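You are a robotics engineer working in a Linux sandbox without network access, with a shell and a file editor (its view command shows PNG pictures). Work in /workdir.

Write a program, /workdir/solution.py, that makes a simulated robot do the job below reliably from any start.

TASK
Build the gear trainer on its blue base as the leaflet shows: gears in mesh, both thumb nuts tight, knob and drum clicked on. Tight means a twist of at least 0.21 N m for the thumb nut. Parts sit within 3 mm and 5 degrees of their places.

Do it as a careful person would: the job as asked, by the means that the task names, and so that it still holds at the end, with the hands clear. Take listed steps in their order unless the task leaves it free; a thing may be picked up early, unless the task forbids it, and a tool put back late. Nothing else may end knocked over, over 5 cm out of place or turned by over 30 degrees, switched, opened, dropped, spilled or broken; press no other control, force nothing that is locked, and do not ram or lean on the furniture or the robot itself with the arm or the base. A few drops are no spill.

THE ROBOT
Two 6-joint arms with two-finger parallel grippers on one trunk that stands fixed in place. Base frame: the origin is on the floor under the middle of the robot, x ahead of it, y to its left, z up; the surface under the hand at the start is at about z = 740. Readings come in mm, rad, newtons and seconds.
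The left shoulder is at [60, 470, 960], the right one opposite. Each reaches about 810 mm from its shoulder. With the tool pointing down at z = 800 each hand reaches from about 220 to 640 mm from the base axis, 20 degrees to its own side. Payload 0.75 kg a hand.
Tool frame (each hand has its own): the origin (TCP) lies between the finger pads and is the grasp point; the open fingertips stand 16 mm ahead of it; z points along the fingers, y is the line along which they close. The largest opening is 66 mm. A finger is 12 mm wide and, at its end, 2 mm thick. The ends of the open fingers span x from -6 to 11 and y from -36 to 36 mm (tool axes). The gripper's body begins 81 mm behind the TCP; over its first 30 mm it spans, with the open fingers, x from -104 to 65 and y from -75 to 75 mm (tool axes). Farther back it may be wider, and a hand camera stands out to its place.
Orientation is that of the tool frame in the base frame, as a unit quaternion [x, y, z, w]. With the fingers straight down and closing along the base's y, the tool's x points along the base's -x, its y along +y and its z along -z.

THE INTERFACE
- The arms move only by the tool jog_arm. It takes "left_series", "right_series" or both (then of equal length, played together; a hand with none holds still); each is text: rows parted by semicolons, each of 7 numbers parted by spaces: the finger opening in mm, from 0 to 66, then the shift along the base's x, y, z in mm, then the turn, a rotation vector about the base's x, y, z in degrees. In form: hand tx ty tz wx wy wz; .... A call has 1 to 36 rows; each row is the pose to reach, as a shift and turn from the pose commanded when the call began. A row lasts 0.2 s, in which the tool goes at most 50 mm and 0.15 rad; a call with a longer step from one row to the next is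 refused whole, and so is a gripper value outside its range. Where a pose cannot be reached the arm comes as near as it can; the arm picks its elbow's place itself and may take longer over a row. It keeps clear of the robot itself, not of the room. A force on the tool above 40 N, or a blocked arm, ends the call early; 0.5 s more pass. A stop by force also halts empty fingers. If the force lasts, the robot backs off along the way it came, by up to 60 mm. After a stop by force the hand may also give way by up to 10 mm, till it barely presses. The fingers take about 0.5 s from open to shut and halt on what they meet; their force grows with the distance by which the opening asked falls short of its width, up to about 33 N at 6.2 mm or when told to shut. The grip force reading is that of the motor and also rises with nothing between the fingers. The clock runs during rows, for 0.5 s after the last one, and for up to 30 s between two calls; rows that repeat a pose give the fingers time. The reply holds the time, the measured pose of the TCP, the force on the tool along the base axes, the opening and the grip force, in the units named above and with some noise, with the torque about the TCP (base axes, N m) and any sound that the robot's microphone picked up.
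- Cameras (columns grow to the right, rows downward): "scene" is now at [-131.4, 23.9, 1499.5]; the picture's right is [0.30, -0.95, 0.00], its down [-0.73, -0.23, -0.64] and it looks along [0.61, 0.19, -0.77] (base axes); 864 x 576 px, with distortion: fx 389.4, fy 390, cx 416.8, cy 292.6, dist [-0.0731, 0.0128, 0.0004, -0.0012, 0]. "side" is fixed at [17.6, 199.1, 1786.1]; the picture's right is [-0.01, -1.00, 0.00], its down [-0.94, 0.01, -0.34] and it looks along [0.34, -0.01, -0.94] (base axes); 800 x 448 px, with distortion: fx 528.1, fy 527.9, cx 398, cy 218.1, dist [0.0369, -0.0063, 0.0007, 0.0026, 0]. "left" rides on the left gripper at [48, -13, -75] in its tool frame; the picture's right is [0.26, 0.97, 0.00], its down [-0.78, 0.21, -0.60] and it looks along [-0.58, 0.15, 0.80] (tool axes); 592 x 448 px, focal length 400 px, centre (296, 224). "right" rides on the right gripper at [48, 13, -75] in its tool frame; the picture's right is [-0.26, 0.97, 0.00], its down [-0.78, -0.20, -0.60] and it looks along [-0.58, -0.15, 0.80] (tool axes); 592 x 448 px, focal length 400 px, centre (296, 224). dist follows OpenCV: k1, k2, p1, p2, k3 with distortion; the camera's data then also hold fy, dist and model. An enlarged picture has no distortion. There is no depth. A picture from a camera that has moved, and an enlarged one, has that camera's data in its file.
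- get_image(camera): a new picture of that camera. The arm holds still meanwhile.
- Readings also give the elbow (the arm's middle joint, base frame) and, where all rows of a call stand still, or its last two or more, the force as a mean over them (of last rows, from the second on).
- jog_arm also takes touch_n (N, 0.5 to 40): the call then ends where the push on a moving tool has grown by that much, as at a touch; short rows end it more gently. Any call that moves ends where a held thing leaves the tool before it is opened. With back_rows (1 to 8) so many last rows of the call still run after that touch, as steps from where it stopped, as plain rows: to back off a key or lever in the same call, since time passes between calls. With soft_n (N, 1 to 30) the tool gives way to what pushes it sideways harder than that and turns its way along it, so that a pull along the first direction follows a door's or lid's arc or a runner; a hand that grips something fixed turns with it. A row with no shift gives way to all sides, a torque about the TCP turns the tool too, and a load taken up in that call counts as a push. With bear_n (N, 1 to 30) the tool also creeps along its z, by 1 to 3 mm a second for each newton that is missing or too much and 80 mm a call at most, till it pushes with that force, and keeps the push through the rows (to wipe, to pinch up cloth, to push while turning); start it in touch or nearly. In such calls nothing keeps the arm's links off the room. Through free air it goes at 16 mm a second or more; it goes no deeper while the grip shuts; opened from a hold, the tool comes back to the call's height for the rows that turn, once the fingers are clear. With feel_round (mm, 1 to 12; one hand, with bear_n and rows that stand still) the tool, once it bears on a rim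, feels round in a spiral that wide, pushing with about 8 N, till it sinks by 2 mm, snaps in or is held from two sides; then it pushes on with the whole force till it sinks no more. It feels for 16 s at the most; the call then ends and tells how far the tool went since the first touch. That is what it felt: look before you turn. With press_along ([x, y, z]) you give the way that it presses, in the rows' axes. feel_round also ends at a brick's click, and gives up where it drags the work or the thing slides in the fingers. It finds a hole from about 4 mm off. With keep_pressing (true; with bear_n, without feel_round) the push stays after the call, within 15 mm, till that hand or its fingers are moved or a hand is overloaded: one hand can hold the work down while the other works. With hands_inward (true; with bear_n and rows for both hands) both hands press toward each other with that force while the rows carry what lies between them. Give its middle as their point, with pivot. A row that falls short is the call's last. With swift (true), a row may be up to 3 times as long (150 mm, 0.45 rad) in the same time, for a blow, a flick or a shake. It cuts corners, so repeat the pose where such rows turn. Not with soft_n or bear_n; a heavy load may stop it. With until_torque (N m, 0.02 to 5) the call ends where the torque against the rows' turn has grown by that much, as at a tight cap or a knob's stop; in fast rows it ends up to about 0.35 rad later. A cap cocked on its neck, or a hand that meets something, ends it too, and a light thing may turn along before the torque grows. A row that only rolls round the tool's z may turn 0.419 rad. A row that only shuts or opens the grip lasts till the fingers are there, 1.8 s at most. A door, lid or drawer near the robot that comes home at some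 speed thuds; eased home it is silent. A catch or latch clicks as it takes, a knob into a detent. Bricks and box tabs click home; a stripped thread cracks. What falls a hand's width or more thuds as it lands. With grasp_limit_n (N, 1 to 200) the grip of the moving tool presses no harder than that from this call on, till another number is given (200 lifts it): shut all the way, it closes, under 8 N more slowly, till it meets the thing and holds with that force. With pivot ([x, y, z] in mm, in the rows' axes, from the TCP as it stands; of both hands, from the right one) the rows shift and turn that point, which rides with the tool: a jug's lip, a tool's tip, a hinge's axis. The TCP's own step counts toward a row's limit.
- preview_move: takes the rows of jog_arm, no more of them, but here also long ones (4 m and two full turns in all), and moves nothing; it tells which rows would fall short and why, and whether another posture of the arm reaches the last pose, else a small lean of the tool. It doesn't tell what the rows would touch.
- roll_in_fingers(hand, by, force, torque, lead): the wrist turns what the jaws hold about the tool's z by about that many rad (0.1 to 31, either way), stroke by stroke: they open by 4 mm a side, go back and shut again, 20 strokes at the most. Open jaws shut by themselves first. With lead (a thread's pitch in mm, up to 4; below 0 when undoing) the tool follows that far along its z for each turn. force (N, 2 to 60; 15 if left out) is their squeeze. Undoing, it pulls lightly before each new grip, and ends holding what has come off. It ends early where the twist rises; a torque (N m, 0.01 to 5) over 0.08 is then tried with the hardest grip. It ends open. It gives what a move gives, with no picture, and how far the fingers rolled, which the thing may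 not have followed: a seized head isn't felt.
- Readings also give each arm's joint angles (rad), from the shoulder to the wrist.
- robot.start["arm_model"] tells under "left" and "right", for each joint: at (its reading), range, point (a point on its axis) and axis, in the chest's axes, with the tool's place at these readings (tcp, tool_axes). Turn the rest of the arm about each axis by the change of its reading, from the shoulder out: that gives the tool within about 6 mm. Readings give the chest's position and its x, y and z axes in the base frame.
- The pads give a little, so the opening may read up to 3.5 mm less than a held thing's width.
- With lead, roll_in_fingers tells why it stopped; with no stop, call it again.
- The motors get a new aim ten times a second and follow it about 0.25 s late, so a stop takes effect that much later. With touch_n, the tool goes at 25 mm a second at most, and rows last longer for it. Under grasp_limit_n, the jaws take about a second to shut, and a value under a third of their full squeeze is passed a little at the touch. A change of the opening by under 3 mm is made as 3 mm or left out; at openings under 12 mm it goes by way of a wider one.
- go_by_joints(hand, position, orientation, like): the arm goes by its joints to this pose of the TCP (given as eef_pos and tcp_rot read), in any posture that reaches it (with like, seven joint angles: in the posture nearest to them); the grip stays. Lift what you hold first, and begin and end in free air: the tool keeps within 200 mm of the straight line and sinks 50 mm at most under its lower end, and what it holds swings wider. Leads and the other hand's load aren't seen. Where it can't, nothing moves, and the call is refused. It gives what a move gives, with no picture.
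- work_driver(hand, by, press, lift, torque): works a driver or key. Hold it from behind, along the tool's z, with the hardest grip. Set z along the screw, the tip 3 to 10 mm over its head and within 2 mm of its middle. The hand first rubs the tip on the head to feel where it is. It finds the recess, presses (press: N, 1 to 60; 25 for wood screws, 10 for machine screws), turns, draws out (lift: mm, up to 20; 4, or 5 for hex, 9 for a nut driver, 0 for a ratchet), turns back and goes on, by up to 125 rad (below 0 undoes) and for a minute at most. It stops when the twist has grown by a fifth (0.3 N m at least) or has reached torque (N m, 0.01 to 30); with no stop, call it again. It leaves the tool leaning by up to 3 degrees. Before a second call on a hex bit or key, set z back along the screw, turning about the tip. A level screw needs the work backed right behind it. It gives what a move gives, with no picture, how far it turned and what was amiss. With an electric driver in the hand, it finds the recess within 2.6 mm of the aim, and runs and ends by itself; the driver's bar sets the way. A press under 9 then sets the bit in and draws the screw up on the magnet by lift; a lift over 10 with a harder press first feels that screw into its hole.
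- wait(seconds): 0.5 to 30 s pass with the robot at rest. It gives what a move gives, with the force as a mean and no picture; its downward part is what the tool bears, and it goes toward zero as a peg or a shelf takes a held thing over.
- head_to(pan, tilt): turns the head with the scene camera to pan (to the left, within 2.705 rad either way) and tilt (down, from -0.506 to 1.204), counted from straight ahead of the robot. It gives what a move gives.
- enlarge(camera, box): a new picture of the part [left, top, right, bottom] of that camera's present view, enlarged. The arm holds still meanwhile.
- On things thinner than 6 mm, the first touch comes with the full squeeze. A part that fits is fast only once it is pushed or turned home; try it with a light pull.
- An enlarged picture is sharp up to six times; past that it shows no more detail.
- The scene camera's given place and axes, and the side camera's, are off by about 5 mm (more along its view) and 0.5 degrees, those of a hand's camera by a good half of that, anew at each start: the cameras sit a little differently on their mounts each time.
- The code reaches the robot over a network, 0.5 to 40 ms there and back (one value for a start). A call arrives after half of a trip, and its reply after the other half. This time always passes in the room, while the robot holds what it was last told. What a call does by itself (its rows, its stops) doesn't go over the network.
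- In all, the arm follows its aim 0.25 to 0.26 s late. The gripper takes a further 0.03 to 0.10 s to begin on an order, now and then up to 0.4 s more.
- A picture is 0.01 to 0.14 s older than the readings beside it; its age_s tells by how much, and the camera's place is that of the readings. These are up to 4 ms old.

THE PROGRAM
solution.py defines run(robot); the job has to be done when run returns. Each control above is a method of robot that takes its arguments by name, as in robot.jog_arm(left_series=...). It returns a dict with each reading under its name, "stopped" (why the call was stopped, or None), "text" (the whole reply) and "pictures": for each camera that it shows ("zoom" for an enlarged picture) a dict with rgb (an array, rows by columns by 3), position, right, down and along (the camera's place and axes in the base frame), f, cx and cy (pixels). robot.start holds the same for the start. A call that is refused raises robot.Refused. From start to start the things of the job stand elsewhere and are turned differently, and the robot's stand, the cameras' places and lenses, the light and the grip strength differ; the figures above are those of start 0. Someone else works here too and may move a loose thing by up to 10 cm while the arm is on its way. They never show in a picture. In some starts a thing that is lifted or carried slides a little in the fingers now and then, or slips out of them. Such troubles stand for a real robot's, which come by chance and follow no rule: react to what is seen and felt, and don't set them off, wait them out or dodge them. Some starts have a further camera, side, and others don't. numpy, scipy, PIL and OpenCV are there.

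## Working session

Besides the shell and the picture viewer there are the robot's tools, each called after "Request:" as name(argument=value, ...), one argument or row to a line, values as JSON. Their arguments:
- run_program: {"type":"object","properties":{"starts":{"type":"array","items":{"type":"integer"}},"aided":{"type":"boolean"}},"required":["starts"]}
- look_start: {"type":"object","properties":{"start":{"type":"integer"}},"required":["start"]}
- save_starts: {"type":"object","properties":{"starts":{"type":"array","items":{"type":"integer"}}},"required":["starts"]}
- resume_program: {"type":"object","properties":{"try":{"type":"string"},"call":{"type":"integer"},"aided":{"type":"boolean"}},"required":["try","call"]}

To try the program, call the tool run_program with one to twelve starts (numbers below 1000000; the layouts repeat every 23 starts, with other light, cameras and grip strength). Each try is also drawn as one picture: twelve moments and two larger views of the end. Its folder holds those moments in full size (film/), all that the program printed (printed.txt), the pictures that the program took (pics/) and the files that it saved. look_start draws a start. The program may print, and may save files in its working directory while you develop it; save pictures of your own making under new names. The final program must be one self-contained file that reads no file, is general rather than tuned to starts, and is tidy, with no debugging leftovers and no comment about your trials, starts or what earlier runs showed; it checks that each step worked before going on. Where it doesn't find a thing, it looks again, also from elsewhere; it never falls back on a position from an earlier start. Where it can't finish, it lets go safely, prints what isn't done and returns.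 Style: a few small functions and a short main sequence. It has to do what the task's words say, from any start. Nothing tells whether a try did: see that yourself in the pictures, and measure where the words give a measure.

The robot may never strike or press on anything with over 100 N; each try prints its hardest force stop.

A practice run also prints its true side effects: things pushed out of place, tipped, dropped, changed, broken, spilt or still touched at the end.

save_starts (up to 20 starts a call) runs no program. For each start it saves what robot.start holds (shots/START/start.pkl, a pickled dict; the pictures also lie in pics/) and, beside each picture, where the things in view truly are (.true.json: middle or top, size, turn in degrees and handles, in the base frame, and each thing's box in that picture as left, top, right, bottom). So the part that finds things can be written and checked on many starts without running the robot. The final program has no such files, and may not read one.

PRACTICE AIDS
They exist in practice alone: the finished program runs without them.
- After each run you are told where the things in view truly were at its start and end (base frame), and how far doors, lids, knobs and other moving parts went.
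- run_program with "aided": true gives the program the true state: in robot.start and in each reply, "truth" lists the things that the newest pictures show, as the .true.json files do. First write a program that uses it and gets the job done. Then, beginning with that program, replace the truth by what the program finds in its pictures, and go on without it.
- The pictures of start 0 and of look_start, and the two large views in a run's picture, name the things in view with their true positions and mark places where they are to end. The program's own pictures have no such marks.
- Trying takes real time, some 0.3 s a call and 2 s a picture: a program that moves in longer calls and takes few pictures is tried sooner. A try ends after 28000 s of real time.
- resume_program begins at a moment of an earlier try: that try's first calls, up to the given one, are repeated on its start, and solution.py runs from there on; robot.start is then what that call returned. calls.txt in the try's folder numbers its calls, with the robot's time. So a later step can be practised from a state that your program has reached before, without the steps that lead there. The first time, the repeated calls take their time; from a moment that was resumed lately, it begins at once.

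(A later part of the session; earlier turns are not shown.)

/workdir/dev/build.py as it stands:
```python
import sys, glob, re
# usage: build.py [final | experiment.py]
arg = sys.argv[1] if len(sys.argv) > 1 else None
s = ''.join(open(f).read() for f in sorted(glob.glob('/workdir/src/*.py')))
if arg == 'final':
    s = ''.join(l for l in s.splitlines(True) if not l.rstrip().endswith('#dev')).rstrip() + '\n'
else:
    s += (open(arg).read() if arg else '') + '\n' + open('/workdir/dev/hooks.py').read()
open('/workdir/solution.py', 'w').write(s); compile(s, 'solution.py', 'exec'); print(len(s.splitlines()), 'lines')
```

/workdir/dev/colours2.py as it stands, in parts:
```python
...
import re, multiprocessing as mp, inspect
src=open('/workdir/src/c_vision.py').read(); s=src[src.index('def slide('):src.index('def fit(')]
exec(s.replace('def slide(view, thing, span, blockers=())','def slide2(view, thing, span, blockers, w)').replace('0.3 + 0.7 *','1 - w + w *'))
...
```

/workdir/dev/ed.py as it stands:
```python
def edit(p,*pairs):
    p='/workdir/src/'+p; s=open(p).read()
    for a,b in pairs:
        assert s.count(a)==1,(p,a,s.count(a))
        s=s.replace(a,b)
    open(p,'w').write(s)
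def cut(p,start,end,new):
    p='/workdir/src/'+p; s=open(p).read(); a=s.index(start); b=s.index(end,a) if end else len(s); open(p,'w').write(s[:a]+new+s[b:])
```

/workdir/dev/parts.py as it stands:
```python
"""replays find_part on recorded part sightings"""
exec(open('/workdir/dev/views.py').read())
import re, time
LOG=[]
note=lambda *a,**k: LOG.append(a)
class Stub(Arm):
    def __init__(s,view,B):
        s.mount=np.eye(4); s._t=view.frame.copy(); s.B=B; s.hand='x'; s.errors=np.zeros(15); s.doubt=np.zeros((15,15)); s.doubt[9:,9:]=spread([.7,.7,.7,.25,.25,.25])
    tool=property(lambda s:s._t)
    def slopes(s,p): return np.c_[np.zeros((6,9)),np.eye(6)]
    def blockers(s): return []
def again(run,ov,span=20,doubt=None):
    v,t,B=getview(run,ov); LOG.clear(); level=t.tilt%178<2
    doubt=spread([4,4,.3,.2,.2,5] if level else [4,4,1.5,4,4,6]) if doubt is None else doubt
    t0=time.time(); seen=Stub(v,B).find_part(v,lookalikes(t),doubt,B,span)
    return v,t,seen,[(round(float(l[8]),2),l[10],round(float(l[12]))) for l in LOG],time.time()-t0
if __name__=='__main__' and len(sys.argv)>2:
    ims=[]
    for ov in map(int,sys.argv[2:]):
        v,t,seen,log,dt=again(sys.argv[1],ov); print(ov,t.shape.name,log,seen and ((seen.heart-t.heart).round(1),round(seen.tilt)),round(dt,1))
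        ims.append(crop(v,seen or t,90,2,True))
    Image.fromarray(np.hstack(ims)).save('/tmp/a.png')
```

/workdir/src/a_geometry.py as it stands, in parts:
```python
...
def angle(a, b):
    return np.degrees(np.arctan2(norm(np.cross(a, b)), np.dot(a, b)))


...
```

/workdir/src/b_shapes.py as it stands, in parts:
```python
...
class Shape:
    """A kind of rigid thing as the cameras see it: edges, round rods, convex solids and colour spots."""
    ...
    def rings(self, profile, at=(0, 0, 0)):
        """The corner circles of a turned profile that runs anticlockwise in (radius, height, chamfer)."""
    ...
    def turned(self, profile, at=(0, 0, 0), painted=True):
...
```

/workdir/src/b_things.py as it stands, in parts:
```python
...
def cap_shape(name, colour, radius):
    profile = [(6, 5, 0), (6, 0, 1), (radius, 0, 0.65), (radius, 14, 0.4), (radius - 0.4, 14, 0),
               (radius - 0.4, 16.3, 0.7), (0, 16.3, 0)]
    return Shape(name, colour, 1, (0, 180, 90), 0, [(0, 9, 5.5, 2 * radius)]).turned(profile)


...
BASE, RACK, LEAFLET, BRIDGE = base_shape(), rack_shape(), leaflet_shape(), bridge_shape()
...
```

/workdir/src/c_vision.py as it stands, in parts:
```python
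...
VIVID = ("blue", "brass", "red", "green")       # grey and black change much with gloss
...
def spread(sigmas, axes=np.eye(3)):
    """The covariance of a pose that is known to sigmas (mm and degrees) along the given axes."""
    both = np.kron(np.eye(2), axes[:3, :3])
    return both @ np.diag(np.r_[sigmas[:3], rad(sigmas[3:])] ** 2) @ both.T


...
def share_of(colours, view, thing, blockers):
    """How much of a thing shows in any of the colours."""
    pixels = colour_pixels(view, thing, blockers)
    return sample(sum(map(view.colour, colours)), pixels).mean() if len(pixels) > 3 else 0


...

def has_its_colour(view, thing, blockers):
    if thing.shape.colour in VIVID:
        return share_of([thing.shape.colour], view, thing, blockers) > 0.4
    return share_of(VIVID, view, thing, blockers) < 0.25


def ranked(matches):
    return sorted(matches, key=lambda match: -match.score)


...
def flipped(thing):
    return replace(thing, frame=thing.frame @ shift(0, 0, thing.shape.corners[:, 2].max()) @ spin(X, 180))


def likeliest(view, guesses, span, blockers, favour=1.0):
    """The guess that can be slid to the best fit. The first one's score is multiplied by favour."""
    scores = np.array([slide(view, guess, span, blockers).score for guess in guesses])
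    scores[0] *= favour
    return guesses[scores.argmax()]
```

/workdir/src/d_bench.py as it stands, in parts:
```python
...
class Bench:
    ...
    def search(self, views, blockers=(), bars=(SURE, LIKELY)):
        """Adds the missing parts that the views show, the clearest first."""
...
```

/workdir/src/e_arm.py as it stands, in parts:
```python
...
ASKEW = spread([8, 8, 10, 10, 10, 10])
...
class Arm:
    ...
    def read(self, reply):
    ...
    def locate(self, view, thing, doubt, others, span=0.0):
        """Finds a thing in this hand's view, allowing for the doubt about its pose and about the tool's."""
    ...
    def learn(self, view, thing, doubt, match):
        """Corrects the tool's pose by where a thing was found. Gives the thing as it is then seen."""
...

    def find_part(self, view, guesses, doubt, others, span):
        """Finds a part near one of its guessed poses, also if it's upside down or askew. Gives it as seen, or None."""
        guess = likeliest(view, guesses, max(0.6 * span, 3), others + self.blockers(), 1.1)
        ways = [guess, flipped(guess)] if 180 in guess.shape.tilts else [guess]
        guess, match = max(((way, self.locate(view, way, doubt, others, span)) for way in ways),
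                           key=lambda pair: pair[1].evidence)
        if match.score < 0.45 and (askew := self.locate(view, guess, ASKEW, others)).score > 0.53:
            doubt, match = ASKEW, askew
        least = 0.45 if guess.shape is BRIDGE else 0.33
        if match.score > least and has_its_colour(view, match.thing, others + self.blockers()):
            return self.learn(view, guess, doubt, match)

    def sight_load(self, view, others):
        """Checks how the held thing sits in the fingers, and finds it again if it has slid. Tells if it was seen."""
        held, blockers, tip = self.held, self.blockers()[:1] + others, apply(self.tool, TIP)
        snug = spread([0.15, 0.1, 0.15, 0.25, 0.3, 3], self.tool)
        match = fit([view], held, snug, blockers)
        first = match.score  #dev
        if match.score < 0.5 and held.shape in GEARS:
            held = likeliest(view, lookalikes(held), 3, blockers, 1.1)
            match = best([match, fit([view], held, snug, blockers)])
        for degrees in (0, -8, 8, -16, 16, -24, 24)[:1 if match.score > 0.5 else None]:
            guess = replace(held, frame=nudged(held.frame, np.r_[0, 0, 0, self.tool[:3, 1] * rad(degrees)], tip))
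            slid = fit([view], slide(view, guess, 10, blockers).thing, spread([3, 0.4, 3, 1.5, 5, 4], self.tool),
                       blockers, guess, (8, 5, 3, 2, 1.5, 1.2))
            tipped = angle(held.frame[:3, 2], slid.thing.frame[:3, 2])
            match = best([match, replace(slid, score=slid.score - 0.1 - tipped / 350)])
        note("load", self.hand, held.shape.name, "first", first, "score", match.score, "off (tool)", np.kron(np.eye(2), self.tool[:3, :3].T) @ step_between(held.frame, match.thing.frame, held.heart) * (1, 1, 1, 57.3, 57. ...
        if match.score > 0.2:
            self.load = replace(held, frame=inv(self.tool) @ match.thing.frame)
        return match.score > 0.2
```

View /tmp/a.png

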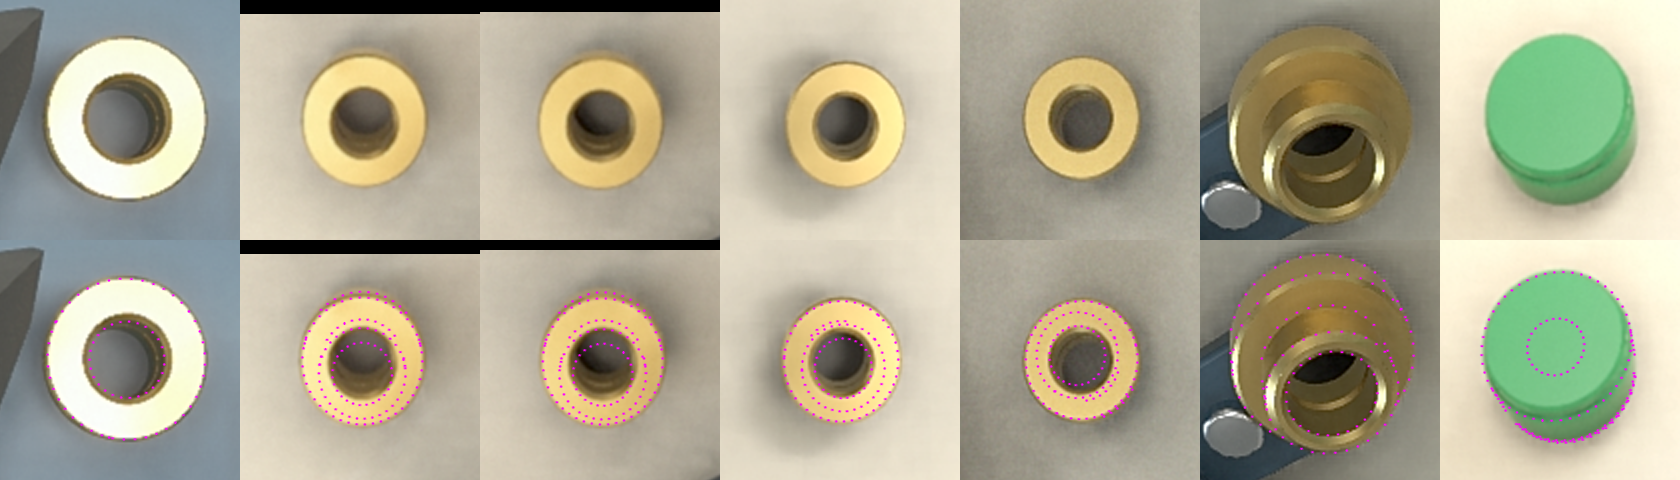

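```bash
cd /workdir && python - <<'EOF'
exec(open('/workdir/dev/ed.py').read())
cut('e_arm.py','    def find_part(','    def sight_load(','''    def find_part(self, view, guesses, doubt, others, span):
        """Finds a part near one of its guessed poses, also if it's upside down or askew. Gives it as seen, or None."""
        blockers = others + self.blockers()
        guess = likeliest(view, guesses, max(0.6 * span, 3), blockers, 1.1)
        ways, found = [guess, flipped(guess)][:1 + (180 in guess.shape.tilts)], []
        for leeway, least in ((doubt, 0.45 if guess.shape is BRIDGE else 0.33), (ASKEW, 0.55)):
            for way in ways if all(match.score < 0.45 for match, *_ in found) else ():
                match = self.locate(view, way, leeway, others, span)
                if match.score > (least if way is guess else max(least, 0.5)) and has_its_colour(view, match, blockers):
                    found.append((match, way, leeway))
        if found:
            match, way, leeway = max(found, key=lambda entry: entry[0].evidence + 12 * (entry[1] is guess))
            return self.learn(view, way, leeway, match)

''')
cut('c_vision.py','def has_its_colour(','def ranked(','''def has_its_colour(view, match, blockers):
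    """Whether a match is of no strange colour and, unless its edges leave no doubt, of its own."""
    own = {match.thing.shape.colour} & set(VIVID)
    return (share_of(set(VIVID) - own, view, match.thing, blockers) < 0.25
            and (not own or match.score > 0.55 or share_of(own, view, match.thing, blockers) > 0.4))


''')
edit('b_things.py',('''    return Shape(name, colour, 1, (0, 180, 90), 0, [(0, 9, 5.5, 2 * radius)]).turned(profile)
''','''    shape = Shape(name, colour, 1, (0, 180, 90), 0, [(0, 9, 5.5, 2 * radius)]).turned(profile)
    return shape.rings(profile[:3]).rings(profile[:3])      # the bore alone tells which way is up, so it counts thrice
'''))
EOF
python dev/build.py; cat > /tmp/reg.py <<'EOF'
import sys; sys.argv=sys.argv[:1]
exec(open('/workdir/dev/parts.py').read())
import multiprocessing as mp
def one(run):
    out=[]
    for l in open(f'/workdir/runs/{run}/log.txt'):
        m=re.search(r'sight (left|right) (.*?) span (\S+) .*score (\S+) .*\[ov(\d+)',l)
        if m and m[2] not in('base','rack') and float(m[4])<(.5 if m[2] not in('knob','drum') else 1):
            v,t,seen,log,dt=again(run,int(m[5]),float(m[3]),spread([.7,.7,5,1.5,1.5,8]) if 12<float(m[3])<15 else None)
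            if (seen is None)!=(float(m[4])<.33) or seen and (angle(seen.frame[:3,2],t.frame[:3,2])>2.5 or norm(seen.heart-t.heart)>3): print(run,m[5],m[2],m[4],log,seen and ((seen.heart-t.heart).round(1),round(seen.tilt)),flush=True)
            out.append(1)
    return out
with mp.Pool(2) as p: print(len(sum(p.map(one,[r.split('/')[-1] for r in sorted(glob.glob('/workdir/runs/030*')+glob.glob('/workdir/runs/028*'))]),[])))
EOF
time python /tmp/reg.py | cut -c1-200 | sort | head -60
```

```text
1877 lines
028_start69 141 knob 0.39 [(0.41, 159, 0), (0.47, 222, 180), (0.64, 166, 7), (0.47, 227, 177)] (array([-0.4,  0.8, -1.9]), 7)
028_start71 082 pillar 0.44 [(0.45, 96, 1), (0.61, 70, 1)] (array([ 3.3,  2.2, -6.2]), 1)
028_start71 105 bush 0.41 [(0.41, 86, 0), (0.34, 136, 180), (0.71, 73, 4), (0.4, 114, 168)] (array([ 1.4,  0.4, -6. ]), 4)
028_start76 056 green gear 0.28 [(0.36, 167, 0), (0.46, 171, 11)] (array([ 0.3,  1. , -0. ]), 0)
028_start76 057 green gear 0.27 [(0.31, 157, 0), (0.76, 188, 22)] (array([-0.4, -2.5,  0.1]), 22)
028_start79 122 bush 0.38 [(0.37, 92, 0), (0.26, 137, 180), (0.7, 92, 2), (0.37, 105, 158)] (array([ 1.8, -0.7, -3.4]), 2)
028_start80 037 white gear 0.47 [(0.59, 233, 36)] (array([ 0.8,  0.2, -0.1]), 36)
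030_start100 038 white gear 0.44 [(0.31, 204, 39), (0.45, 205, 36)] None
030_start100 110 bridge 0.42 [(0.43, 68, 0), (0.52, 69, 2)] None
030_start101 059 green gear 0.23 [(0.27, 216, 17), (0.71, 217, 18)] (array([  2.6,   3.4, -18.2]), 18)
030_start101 064 green gear 0.23 [(0.29, 216, 19), (0.71, 215, 18)] (array([  2.8,   4.1, -18.3]), 18)
030_start101 069 green gear 0.23 [(0.28, 214, 19), (0.71, 216, 18)] (array([  2.2,   4.6, -18.4]), 18)
030_start101 074 green gear 0.24 [(0.25, 215, 18), (0.69, 216, 18)] (array([  2.1,   4.2, -18. ]), 18)
030_start101 079 green gear 0.22 [(0.29, 216, 19), (0.71, 215, 18)] (array([  2.7,   3.9, -18.1]), 18)
030_start92 021 bush 0.44 [(0.44, 85, 0), (0.46, 136, 180), (0.58, 88, 2), (0.46, 132, 178)] (array([ 1. , -0.4, -7.4]), 2)
030_start92 029 bush 0.39 [(0.4, 87, 0), (0.44, 137, 180), (0.58, 83, 1), (0.45, 137, 178)] (array([ 0.8, -0.7, -6.7]), 1)
030_start92 101 bush 0.45 [(0.43, 84, 0), (0.39, 132, 180), (0.59, 73, 2), (0.46, 127, 172)] (array([ 0.1, -0.6, -3.5]), 2)
030_start94 021 bush 0.42 [(0.43, 88, 0), (0.36, 137, 180), (0.58, 82, 0), (0.43, 132, 178)] (array([ 0.9, -1.3, -4.8]), 0)
030_start94 116 bridge 0.41 [(0.44, 77, 0), (0.53, 72, 2)] None
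030_start94 159 bridge 0.40 [(0.42, 62, 0), (0.54, 61, 4)] None
030_start96 098 bush 0.42 [(0.43, 79, 0), (0.46, 122, 180), (0.64, 82, 4), (0.49, 128, 175)] (array([-0.1,  1.5, -8. ]), 4)
030_start96 139 bridge 0.38 [(0.42, 60, 0), (0.47, 58, 2)] None
030_start98 110 bridge 0.38 [(0.43, 101, 0), (0.55, 100, 2)] None
030_start99 018 bush 0.37 [(0.38, 102, 0), (0.39, 143, 180), (0.37, 92, 8), (0.64, 137, 167)] (array([ 2.1, -1.7, -1.5]), 167)
030_start99 022 bush 0.39 [(0.4, 102, 0), (0.4, 142, 180), (0.53, 101, 8), (0.65, 138, 167)] (array([ 2.1, -2. , -1.4]), 167)
030_start99 163 thumb nut 0.33 [(0.47, 91, 0), (0.61, 142, 180)] (array([1. , 0.5, 0.7]), 180)
030_start99 164 thumb nut 0.27 [(0.28, 93, 0), (0.52, 144, 180)] (array([2.1, 1.4, 0.7]), 180)
030_start99 167 thumb nut 0.47 [(0.48, 91, 0), (0.62, 142, 180)] (array([ 0.2, -0.1,  0.7]), 180)
030_start99 168 thumb nut 0.31 [(0.31, 93, 0), (0.53, 144, 180)] (array([0.2, 0. , 0.6]), 180)
030_start99 174 thumb nut 0.37 [(0.4, 81, 1), (0.54, 144, 179)] (array([0.2, 0.1, 5.1]), 179)
030_start99 176 thumb nut 0.41 [(0.43, 84, 1), (0.61, 149, 180)] (array([ 0.4, -0.2,  4.9]), 180)
030_start99 179 thumb nut 0.46 [(0.47, 83, 1), (0.6, 149, 180)] (array([ 0.3, -0. ,  4.8]), 180)
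030_start99 180 thumb nut 0.29 [(0.37, 107, 112), (0.15, 131, 70), (0.49, 73, 120), (0.38, 85, 56)] (array([0. , 0.3, 0. ]), 112)
030_start99 186 thumb nut 0.44 [(0.44, 83, 1), (0.6, 149, 180)] (array([ 0.3, -0.2,  5. ]), 180)
030_start99 189 thumb nut 0.40 [(0.39, 84, 0), (0.56, 149, 180)] (array([ 0.3, -0.1,  4.8]), 180)
030_start99 192 thumb nut 0.46 [(0.51, 84, 1), (0.64, 149, 180)] (array([ 0.3, -0.1,  4.8]), 180)
030_start99 194 thumb nut 0.47 [(0.48, 86, 0), (0.6, 151, 180)] (array([ 0.3, -0.2,  4.8]), 180)
030_start99 197 thumb nut 0.43 [(0.48, 83, 0), (0.6, 149, 180)] (array([ 0.3, -0.1,  4.8]), 180)
030_start99 200 thumb nut 0.47 [(0.45, 83, 0), (0.59, 149, 180)] (array([ 0.3, -0.1,  4.9]), 180)
311
real	5m30.101s
user	8m17.478s
sys	0m8.693s
```

```bash
cd /workdir; wc -l src/*.py; ls; ls dev; cat /tmp/reg.py 2>/dev/null | head -50
```

```text
   80 src/a_geometry.py
  126 src/b_shapes.py
   77 src/b_things.py
  291 src/c_vision.py
  218 src/d_bench.py
  291 src/e_arm.py
  202 src/f_plan.py
  271 src/g_skills.py
  261 src/h_job.py
 1817 total
dev
exp
old
pics
runs
shots
solution.py
src
start0
__pycache__
build.py
cal2.py
cal3.py
cal4.py
cal5.py
calib.py
calib2.py
cam.py
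ck.py
colours.py
colours2.py
dbg.py
dbg2.py
ed.py
fallen.py
hooks.py
kin.py
lg.sh
load.py
load0.py
loads.py
mont.py
mount.py
moves.py
nut.py
offline.py
ov.py
parts.py
planoff.py
replay.py
res.sh
sagfit.py
scores.py
tau.py
tr.sh
views.py
why.py
import sys; sys.argv=sys.argv[:1]
exec(open('/workdir/dev/parts.py').read())
import multiprocessing as mp
def one(run):
    out=[]
    for l in open(f'/workdir/runs/{run}/log.txt'):
        m=re.search(r'sight (left|right) (.*?) span (\S+) .*score (\S+) .*\[ov(\d+)',l)
        if m and m[2] not in('base','rack') and float(m[4])<(.5 if m[2] not in('knob','drum') else 1):
            v,t,seen,log,dt=again(run,int(m[5]),float(m[3]),spread([.7,.7,5,1.5,1.5,8]) if 12<float(m[3])<15 else None)
            if (seen is None)!=(float(m[4])<.33) or seen and (angle(seen.frame[:3,2],t.frame[:3,2])>2.5 or norm(seen.heart-t.heart)>3): print(run,m[5],m[2],m[4],log,seen and ((seen.heart-t.heart).round(1),round(seen.tilt)),flush=True)
            out.append(1)
    return out
with mp.Pool(2) as p: print(len(sum(p.map(one,[r.split('/')[-1] for r in sorted(glob.glob('/workdir/runs/030*')+glob.glob('/workdir/runs/028*'))]),[])))
```

```bash
cd /workdir; cat src/a_geometry.py src/b_shapes.py src/b_things.py
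```

```text
"""Builds the gear trainer with two soft arms, guided by model-based vision.

Lengths are in mm. Poses are 4 x 4 matrices in the robot's base frame. A part's own frame has its
origin in the middle of its underside, and z points up when the part is the right way up.
"""
from contextlib import suppress
from dataclasses import dataclass, replace
from functools import cache
from itertools import product

import cv2
import numpy as np
from numpy import radians as rad
from numpy.linalg import inv, norm
from scipy.linalg import block_diag
from scipy.spatial import ConvexHull
from scipy.spatial.transform import Rotation

# ---------------------------------------------------------------- geometry

X, Y, Z = np.eye(3)
HANDS = ("left", "right")
SIDE = {"left": -1, "right": 1}
TABLE = 740.0


def turn(vector):
    return cv2.Rodrigues(np.asarray(vector, float))[0]


def turn_of(rotation):
    return Rotation.from_matrix(rotation[:3, :3]).as_rotvec()


def pose(rotation=None, place=(0, 0, 0)):
    result = np.eye(4)
    result[:3, 3] = place
    if rotation is not None:
        result[:3, :3] = rotation
    return result


def shift(x, y, z):
    return pose(place=(x, y, z))


def spin(axis, degrees):
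    return pose(turn(axis * rad(degrees)))


def apply(frame, points):
    return np.asarray(points, float) @ frame[:3, :3].T + frame[:3, 3]


def unit(vectors):
    return vectors / np.maximum(norm(vectors, axis=-1, keepdims=True), 1e-9)


def angle(a, b):
    return np.degrees(np.arctan2(norm(np.cross(a, b)), np.dot(a, b)))


def turn_between(a, b):
    return turn(unit(np.cross(a, b)) * rad(angle(a, b)))


def nudged(frame, step, about):
    """The frame turned by step[3:] about a point and shifted by step[:3]."""
    rotation = turn(step[3:])
    return pose(rotation, about + step[:3] - rotation @ about) @ frame


def step_between(old, new, about):
    change = new @ inv(old)
    return np.r_[apply(change, about) - about, turn_of(change)]


def circle(count, phase=0.0):
    a = np.arange(count) * 2 * np.pi / count + phase
    return np.c_[np.cos(a), np.sin(a), np.zeros(count)]


# ---------------------------------------------------------------- shapes

class Shape:
    """A kind of rigid thing as the cameras see it: edges, round rods, convex solids and colour spots."""

    def __init__(self, name, colour=None, count=1, tilts=(0,), period=0, holds=()):
        self.name, self.colour, self.count = name, colour, count
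        self.tilts = tilts                    # in which it can lie, in degrees from upright
        self.period = period                  # the turn after which it looks the same; 0 if it is round
        self.holds = holds                    # where to pinch it: y, z, reach of the fingertips past z, width
        self.edges = np.zeros((0, 4, 3))      # point, tangent, normals of the two faces
        self.bevels = np.zeros(0)             # by how much each edge is chamfered
        self.rods = []                        # foot, radius, height
        self.solids, self.pieces = [], []     # face planes, and corners, of each convex piece
        self.corners = np.zeros((0, 3))
        self.deck = None                      # height of a flat top that parts can fall on
        self.spots = np.zeros((0, 2, 3))      # points that have its colour, and their normals

    @property
    def heart(self):
        return (self.spots[:, 0] if len(self.spots) else self.corners).mean(0)

    @property
    def points(self):
        return np.r_[self.corners, self.spots[:, 0]]

    def add_edges(self, points, tangent, one, other, bevel=0.0):
        self.edges = np.concatenate([self.edges, np.stack(np.broadcast_arrays(points, tangent, one, other), 1)])
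        self.bevels = np.r_[self.bevels, [bevel] * len(points)]
        return self

    def line(self, a, b, one, other, gap=2.0):
        a, b = np.asarray(a, float), np.asarray(b, float)
        count = int(norm(b - a) / gap + 0.77) or 1
        along = (np.arange(count)[:, None] + 0.5) / count
        return self.add_edges(a + along * (b - a), unit(b - a), one, other)

    def outline(self, points, normal, gap=2.0):
        for a, b in zip(points, np.roll(points, -1, 0)):
            self.line(a, b, normal, normal, gap)
        return self

    def paint(self, points, normal):
        self.spots = np.concatenate([self.spots, np.stack(np.broadcast_arrays(points, normal), 1)])
        return self

    def solid(self, points):
        points = np.asarray(points, float)
        self.solids.append(np.unique(ConvexHull(points).equations.round(5), axis=0))
        self.pieces.append(points)
        self.corners = np.concatenate(self.pieces)
        return self

    def drum(self, radius, low, high, at=(0, 0, 0)):
        ring = circle(12) * radius + at
        return self.solid(np.r_[ring + low * Z, ring + high * Z])

    def box(self, low, high, gap=None):
        """A box; with a gap, its edges are sampled too, all but those of its underside."""
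        corners = np.array(list(product(*zip(low, high))), float)
        middle = corners.mean(0)
        for a, b in product(corners, repeat=2) if gap else ():
            if np.count_nonzero(b - a) == 1 and (b - a).sum() > 0 and b[2] > low[2]:
                faces = np.diag(np.sign(a - middle))[a == b]
                self.line(a, b, *faces, gap)
        return self.solid(corners)

    def rings(self, profile, at=(0, 0, 0)):
        """The corner circles of a turned profile that runs anticlockwise in (radius, height, chamfer)."""
        profile = np.array(profile, float)
        normals = unit(np.diff(profile[:, :2], axis=0) @ [[0, -1], [1, 0]])
        for (radius, height, bevel), one, other in zip(profile[1:-1], normals, normals[1:]):
            out = circle(int(radius * 2.5 + 12.1))
            if one[0] * other[1] < one[1] * other[0]:       # a hollow corner shows with its wall
                one = other = max(one, other, key=lambda n: abs(n[0]))
            self.add_edges(out * radius + height * Z + at, np.cross(Z, out),
                           out * one[0] + one[1] * Z, out * other[0] + other[1] * Z, bevel)
        return self

    def turned(self, profile, at=(0, 0, 0), painted=True):
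        for (r0, z0, _), (r1, z1, _) in zip(profile, profile[1:]):
            if r0 == r1 and z1 > z0:
                self.rods.append((np.add(at, z0 * Z), r0, z1 - z0))
                self.drum(r0, z0, z1, at)
                for height in np.linspace(z0, z1, int((z1 - z0) / 6) + 3)[1:-1] if painted else ():
                    self.paint(circle(10) * r0 + height * Z + at, circle(10))
            elif z0 == z1 and abs(r0 - r1) > 3 and painted:
                self.paint(circle(20) * (r0 + r1) / 2 + z0 * Z + at, Z * np.sign(r0 - r1))
        return self.rings(profile, at)

    def hole(self, at, radius, bevel):
        return self.rings([(radius + 9, 0, 0), (radius, 0, bevel), (radius, -9, 0)], at)

    def gear(self, teeth, low, high):
        pitch = 1.5 * teeth
        tooth = np.array([(-4.2, -2.3), (0, -2.3), (2.45, -1), (2.45, 1), (0, 2.3), (-4.2, 2.3)]) + (pitch, 0)
        rim = np.concatenate([out * tooth[:, :1] + np.cross(Z, out) * tooth[:, 1:] for out in circle(teeth)])
        for height, normal in ((low, -Z), (high, Z)):
            self.outline(rim + height * Z, normal, 4.0)
            self.paint(circle(teeth) * (pitch - 5) + height * Z, normal)
        self.paint(circle(teeth) * (pitch + 2) + (low + high) / 2 * Z, circle(teeth))
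        return self.drum(pitch + 2, low, high)


@dataclass(eq=False)
class Thing:
    shape: Shape
    frame: np.ndarray
    loose: bool = False

    @property
    def heart(self):
        return apply(self.frame, self.shape.heart)

    @property
    def tilt(self):
        return angle(self.frame[:3, 2], Z)

    @property
    def overhangs(self):
        """Whether it is a gear that lies so that its wheel leans over the end by which it is pinched."""
        return self.shape in GEARS and self.tilt > 110


# ---------------------------------------------------------------- the kit

PITCH, STUD = 48.0, 104.0       # from the middle of the base to the outer shafts and to the studs
PLATE = 18.0                    # the height of the base


def bolted_block(shape, x, y, z):
    shape.deck = z
    shape.box((-x, -y, 0), (x, y, z), 3.0).box((-12, y, 0), (12, y + 22, 5), 3.0)
    return shape.box((-12, -y - 22, 0), (12, -y, 5), 3.0)


def base_shape():
    shape = bolted_block(Shape("base", "blue"), 45, 125, PLATE)
    for y in (-PITCH, 0, PITCH):
        mark = np.array([(-4.15, -9.15, 0), (4.15, -9.15, 0), (4.15, 9.15, 0), (-4.15, 9.15, 0)])
        shape.hole((0, y, PLATE), 9.15, 0).outline(mark + (-37.8, y, PLATE), Z, 1.0)
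    for y in (-STUD, STUD):
        shape.turned([(4, PLATE, 0), (4, 85.3, 0.9), (0, 85.3, 0)], (0, y, 0), painted=False)
    return shape.paint(list(product((-22, 22), range(-120, 121, 20), [PLATE])), Z)


def rack_shape():
    shape = bolted_block(Shape("rack"), 70, 60, 22)
    for x, y in RACK_HOLES:
        shape.hole((x, y, 22), 6.5, 0)
    return shape


def leaflet_shape():
    face = np.array([(0, -211, 1), (0, 211, 1), (152, 211, 262), (152, -211, 262)], float)
    return Shape("leaflet").outline(face, unit(Z - 1.7 * X), 4.0).solid(np.r_[face, face[:2] + 304 * X])


def bridge_shape():
    holds = [(y, 5, 3, 36) for y in (0, -24, 24, -76, 76)]
    shape = Shape("bridge", "grey", period=180, holds=holds).box((-18, -120, 0), (18, 120, 10), 3.0)
    for y, radius in ((-STUD, 4.45), (-PITCH, 9.3), (0, 9.3), (PITCH, 9.3), (STUD, 4.45)):
        shape.hole((0, y, 10), radius, 0.65)
    return shape.paint(list(product((-13, 13), range(-110, 111, 20), [10])), Z)


def shaft_shape(name, colour, length, tilts, period):
    holds = [(0, length - 11, 8, 12)] + [(0, 42, 7, 20)] * (colour == "red")
    profile = [(0, 0, 0), (6, 0, 1.1), (6, 16, 0), (10, 16, 0.8), (10, 50.4, 0.8), (6, 50.4, 0), (6, length, 1.1),
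               (0, length, 0)]
    return Shape(name, colour, 1, tilts, period, holds).turned(profile, painted=False)


def flanged_shape(name, colour, count, bore, step, flange, height, bevel, tilts):
    profile = [(bore, 5, 0), (bore, 0, 1.1), (9, 0, 0.85), (9, step, 0), (flange, step, bevel), (flange, height, bevel),
               (bore, height, 1.1), (bore, height - 5, 0)]
    holds = [(0, (step + height) / 2, 2.7 if step > 5 else 5.5, 2 * flange)]
    return Shape(name, colour, count, tilts, 0, holds).turned(profile)


def cap_shape(name, colour, radius):
    profile = [(6, 5, 0), (6, 0, 1), (radius, 0, 0.65), (radius, 14, 0.4), (radius - 0.4, 14, 0),
               (radius - 0.4, 16.3, 0.7), (0, 16.3, 0)]
    shape = Shape(name, colour, 1, (0, 180, 90), 0, [(0, 9, 5.5, 2 * radius)]).turned(profile)
    return shape.rings(profile[:3]).rings(profile[:3])      # the bore alone tells which way is up, so it counts thrice


RACK_HOLES = ((45, 0), (-45, 38), (-45, -38))
BASE, RACK, LEAFLET, BRIDGE = base_shape(), rack_shape(), leaflet_shape(), bridge_shape()
BUSH = flanged_shape("bush", "brass", 6, 6.2, 9, 13, 17, 0.75, (0, 180, 66, 90))
NUT = flanged_shape("thumb nut", "grey", 2, 4.5, 5, 13.5, 14, 0.3, (0, 180, 90))
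WHITE = shaft_shape("white gear", "grey", 72, (0, 36, 126), 90).gear(20, 19, 28.6).gear(12, 34, 43.8)
RED = shaft_shape("red gear", "red", 85, (0, 104, 76), 30).gear(12, 19, 28.6)
GREEN = shaft_shape("green gear", "green", 85, (0, 52, 124), 18).gear(20, 34, 43.8)
PILLAR = Shape("pillar", "black", 2, (0, 90), 0, [(0, 33, 8, 20)]).turned(
    [(4.4, 5, 0), (4.4, 0, 1.5), (10, 0, 0.45), (10, 43, 0.45), (4.4, 43, 1.5), (4.4, 38, 0)])
KNOB, DRUM = cap_shape("knob", "red", 20.7), cap_shape("drum", "green", 15.7)
GEARS = (WHITE, RED, GREEN)
PARTS = (BUSH, *GEARS, PILLAR, BRIDGE, NUT, KNOB, DRUM)
```

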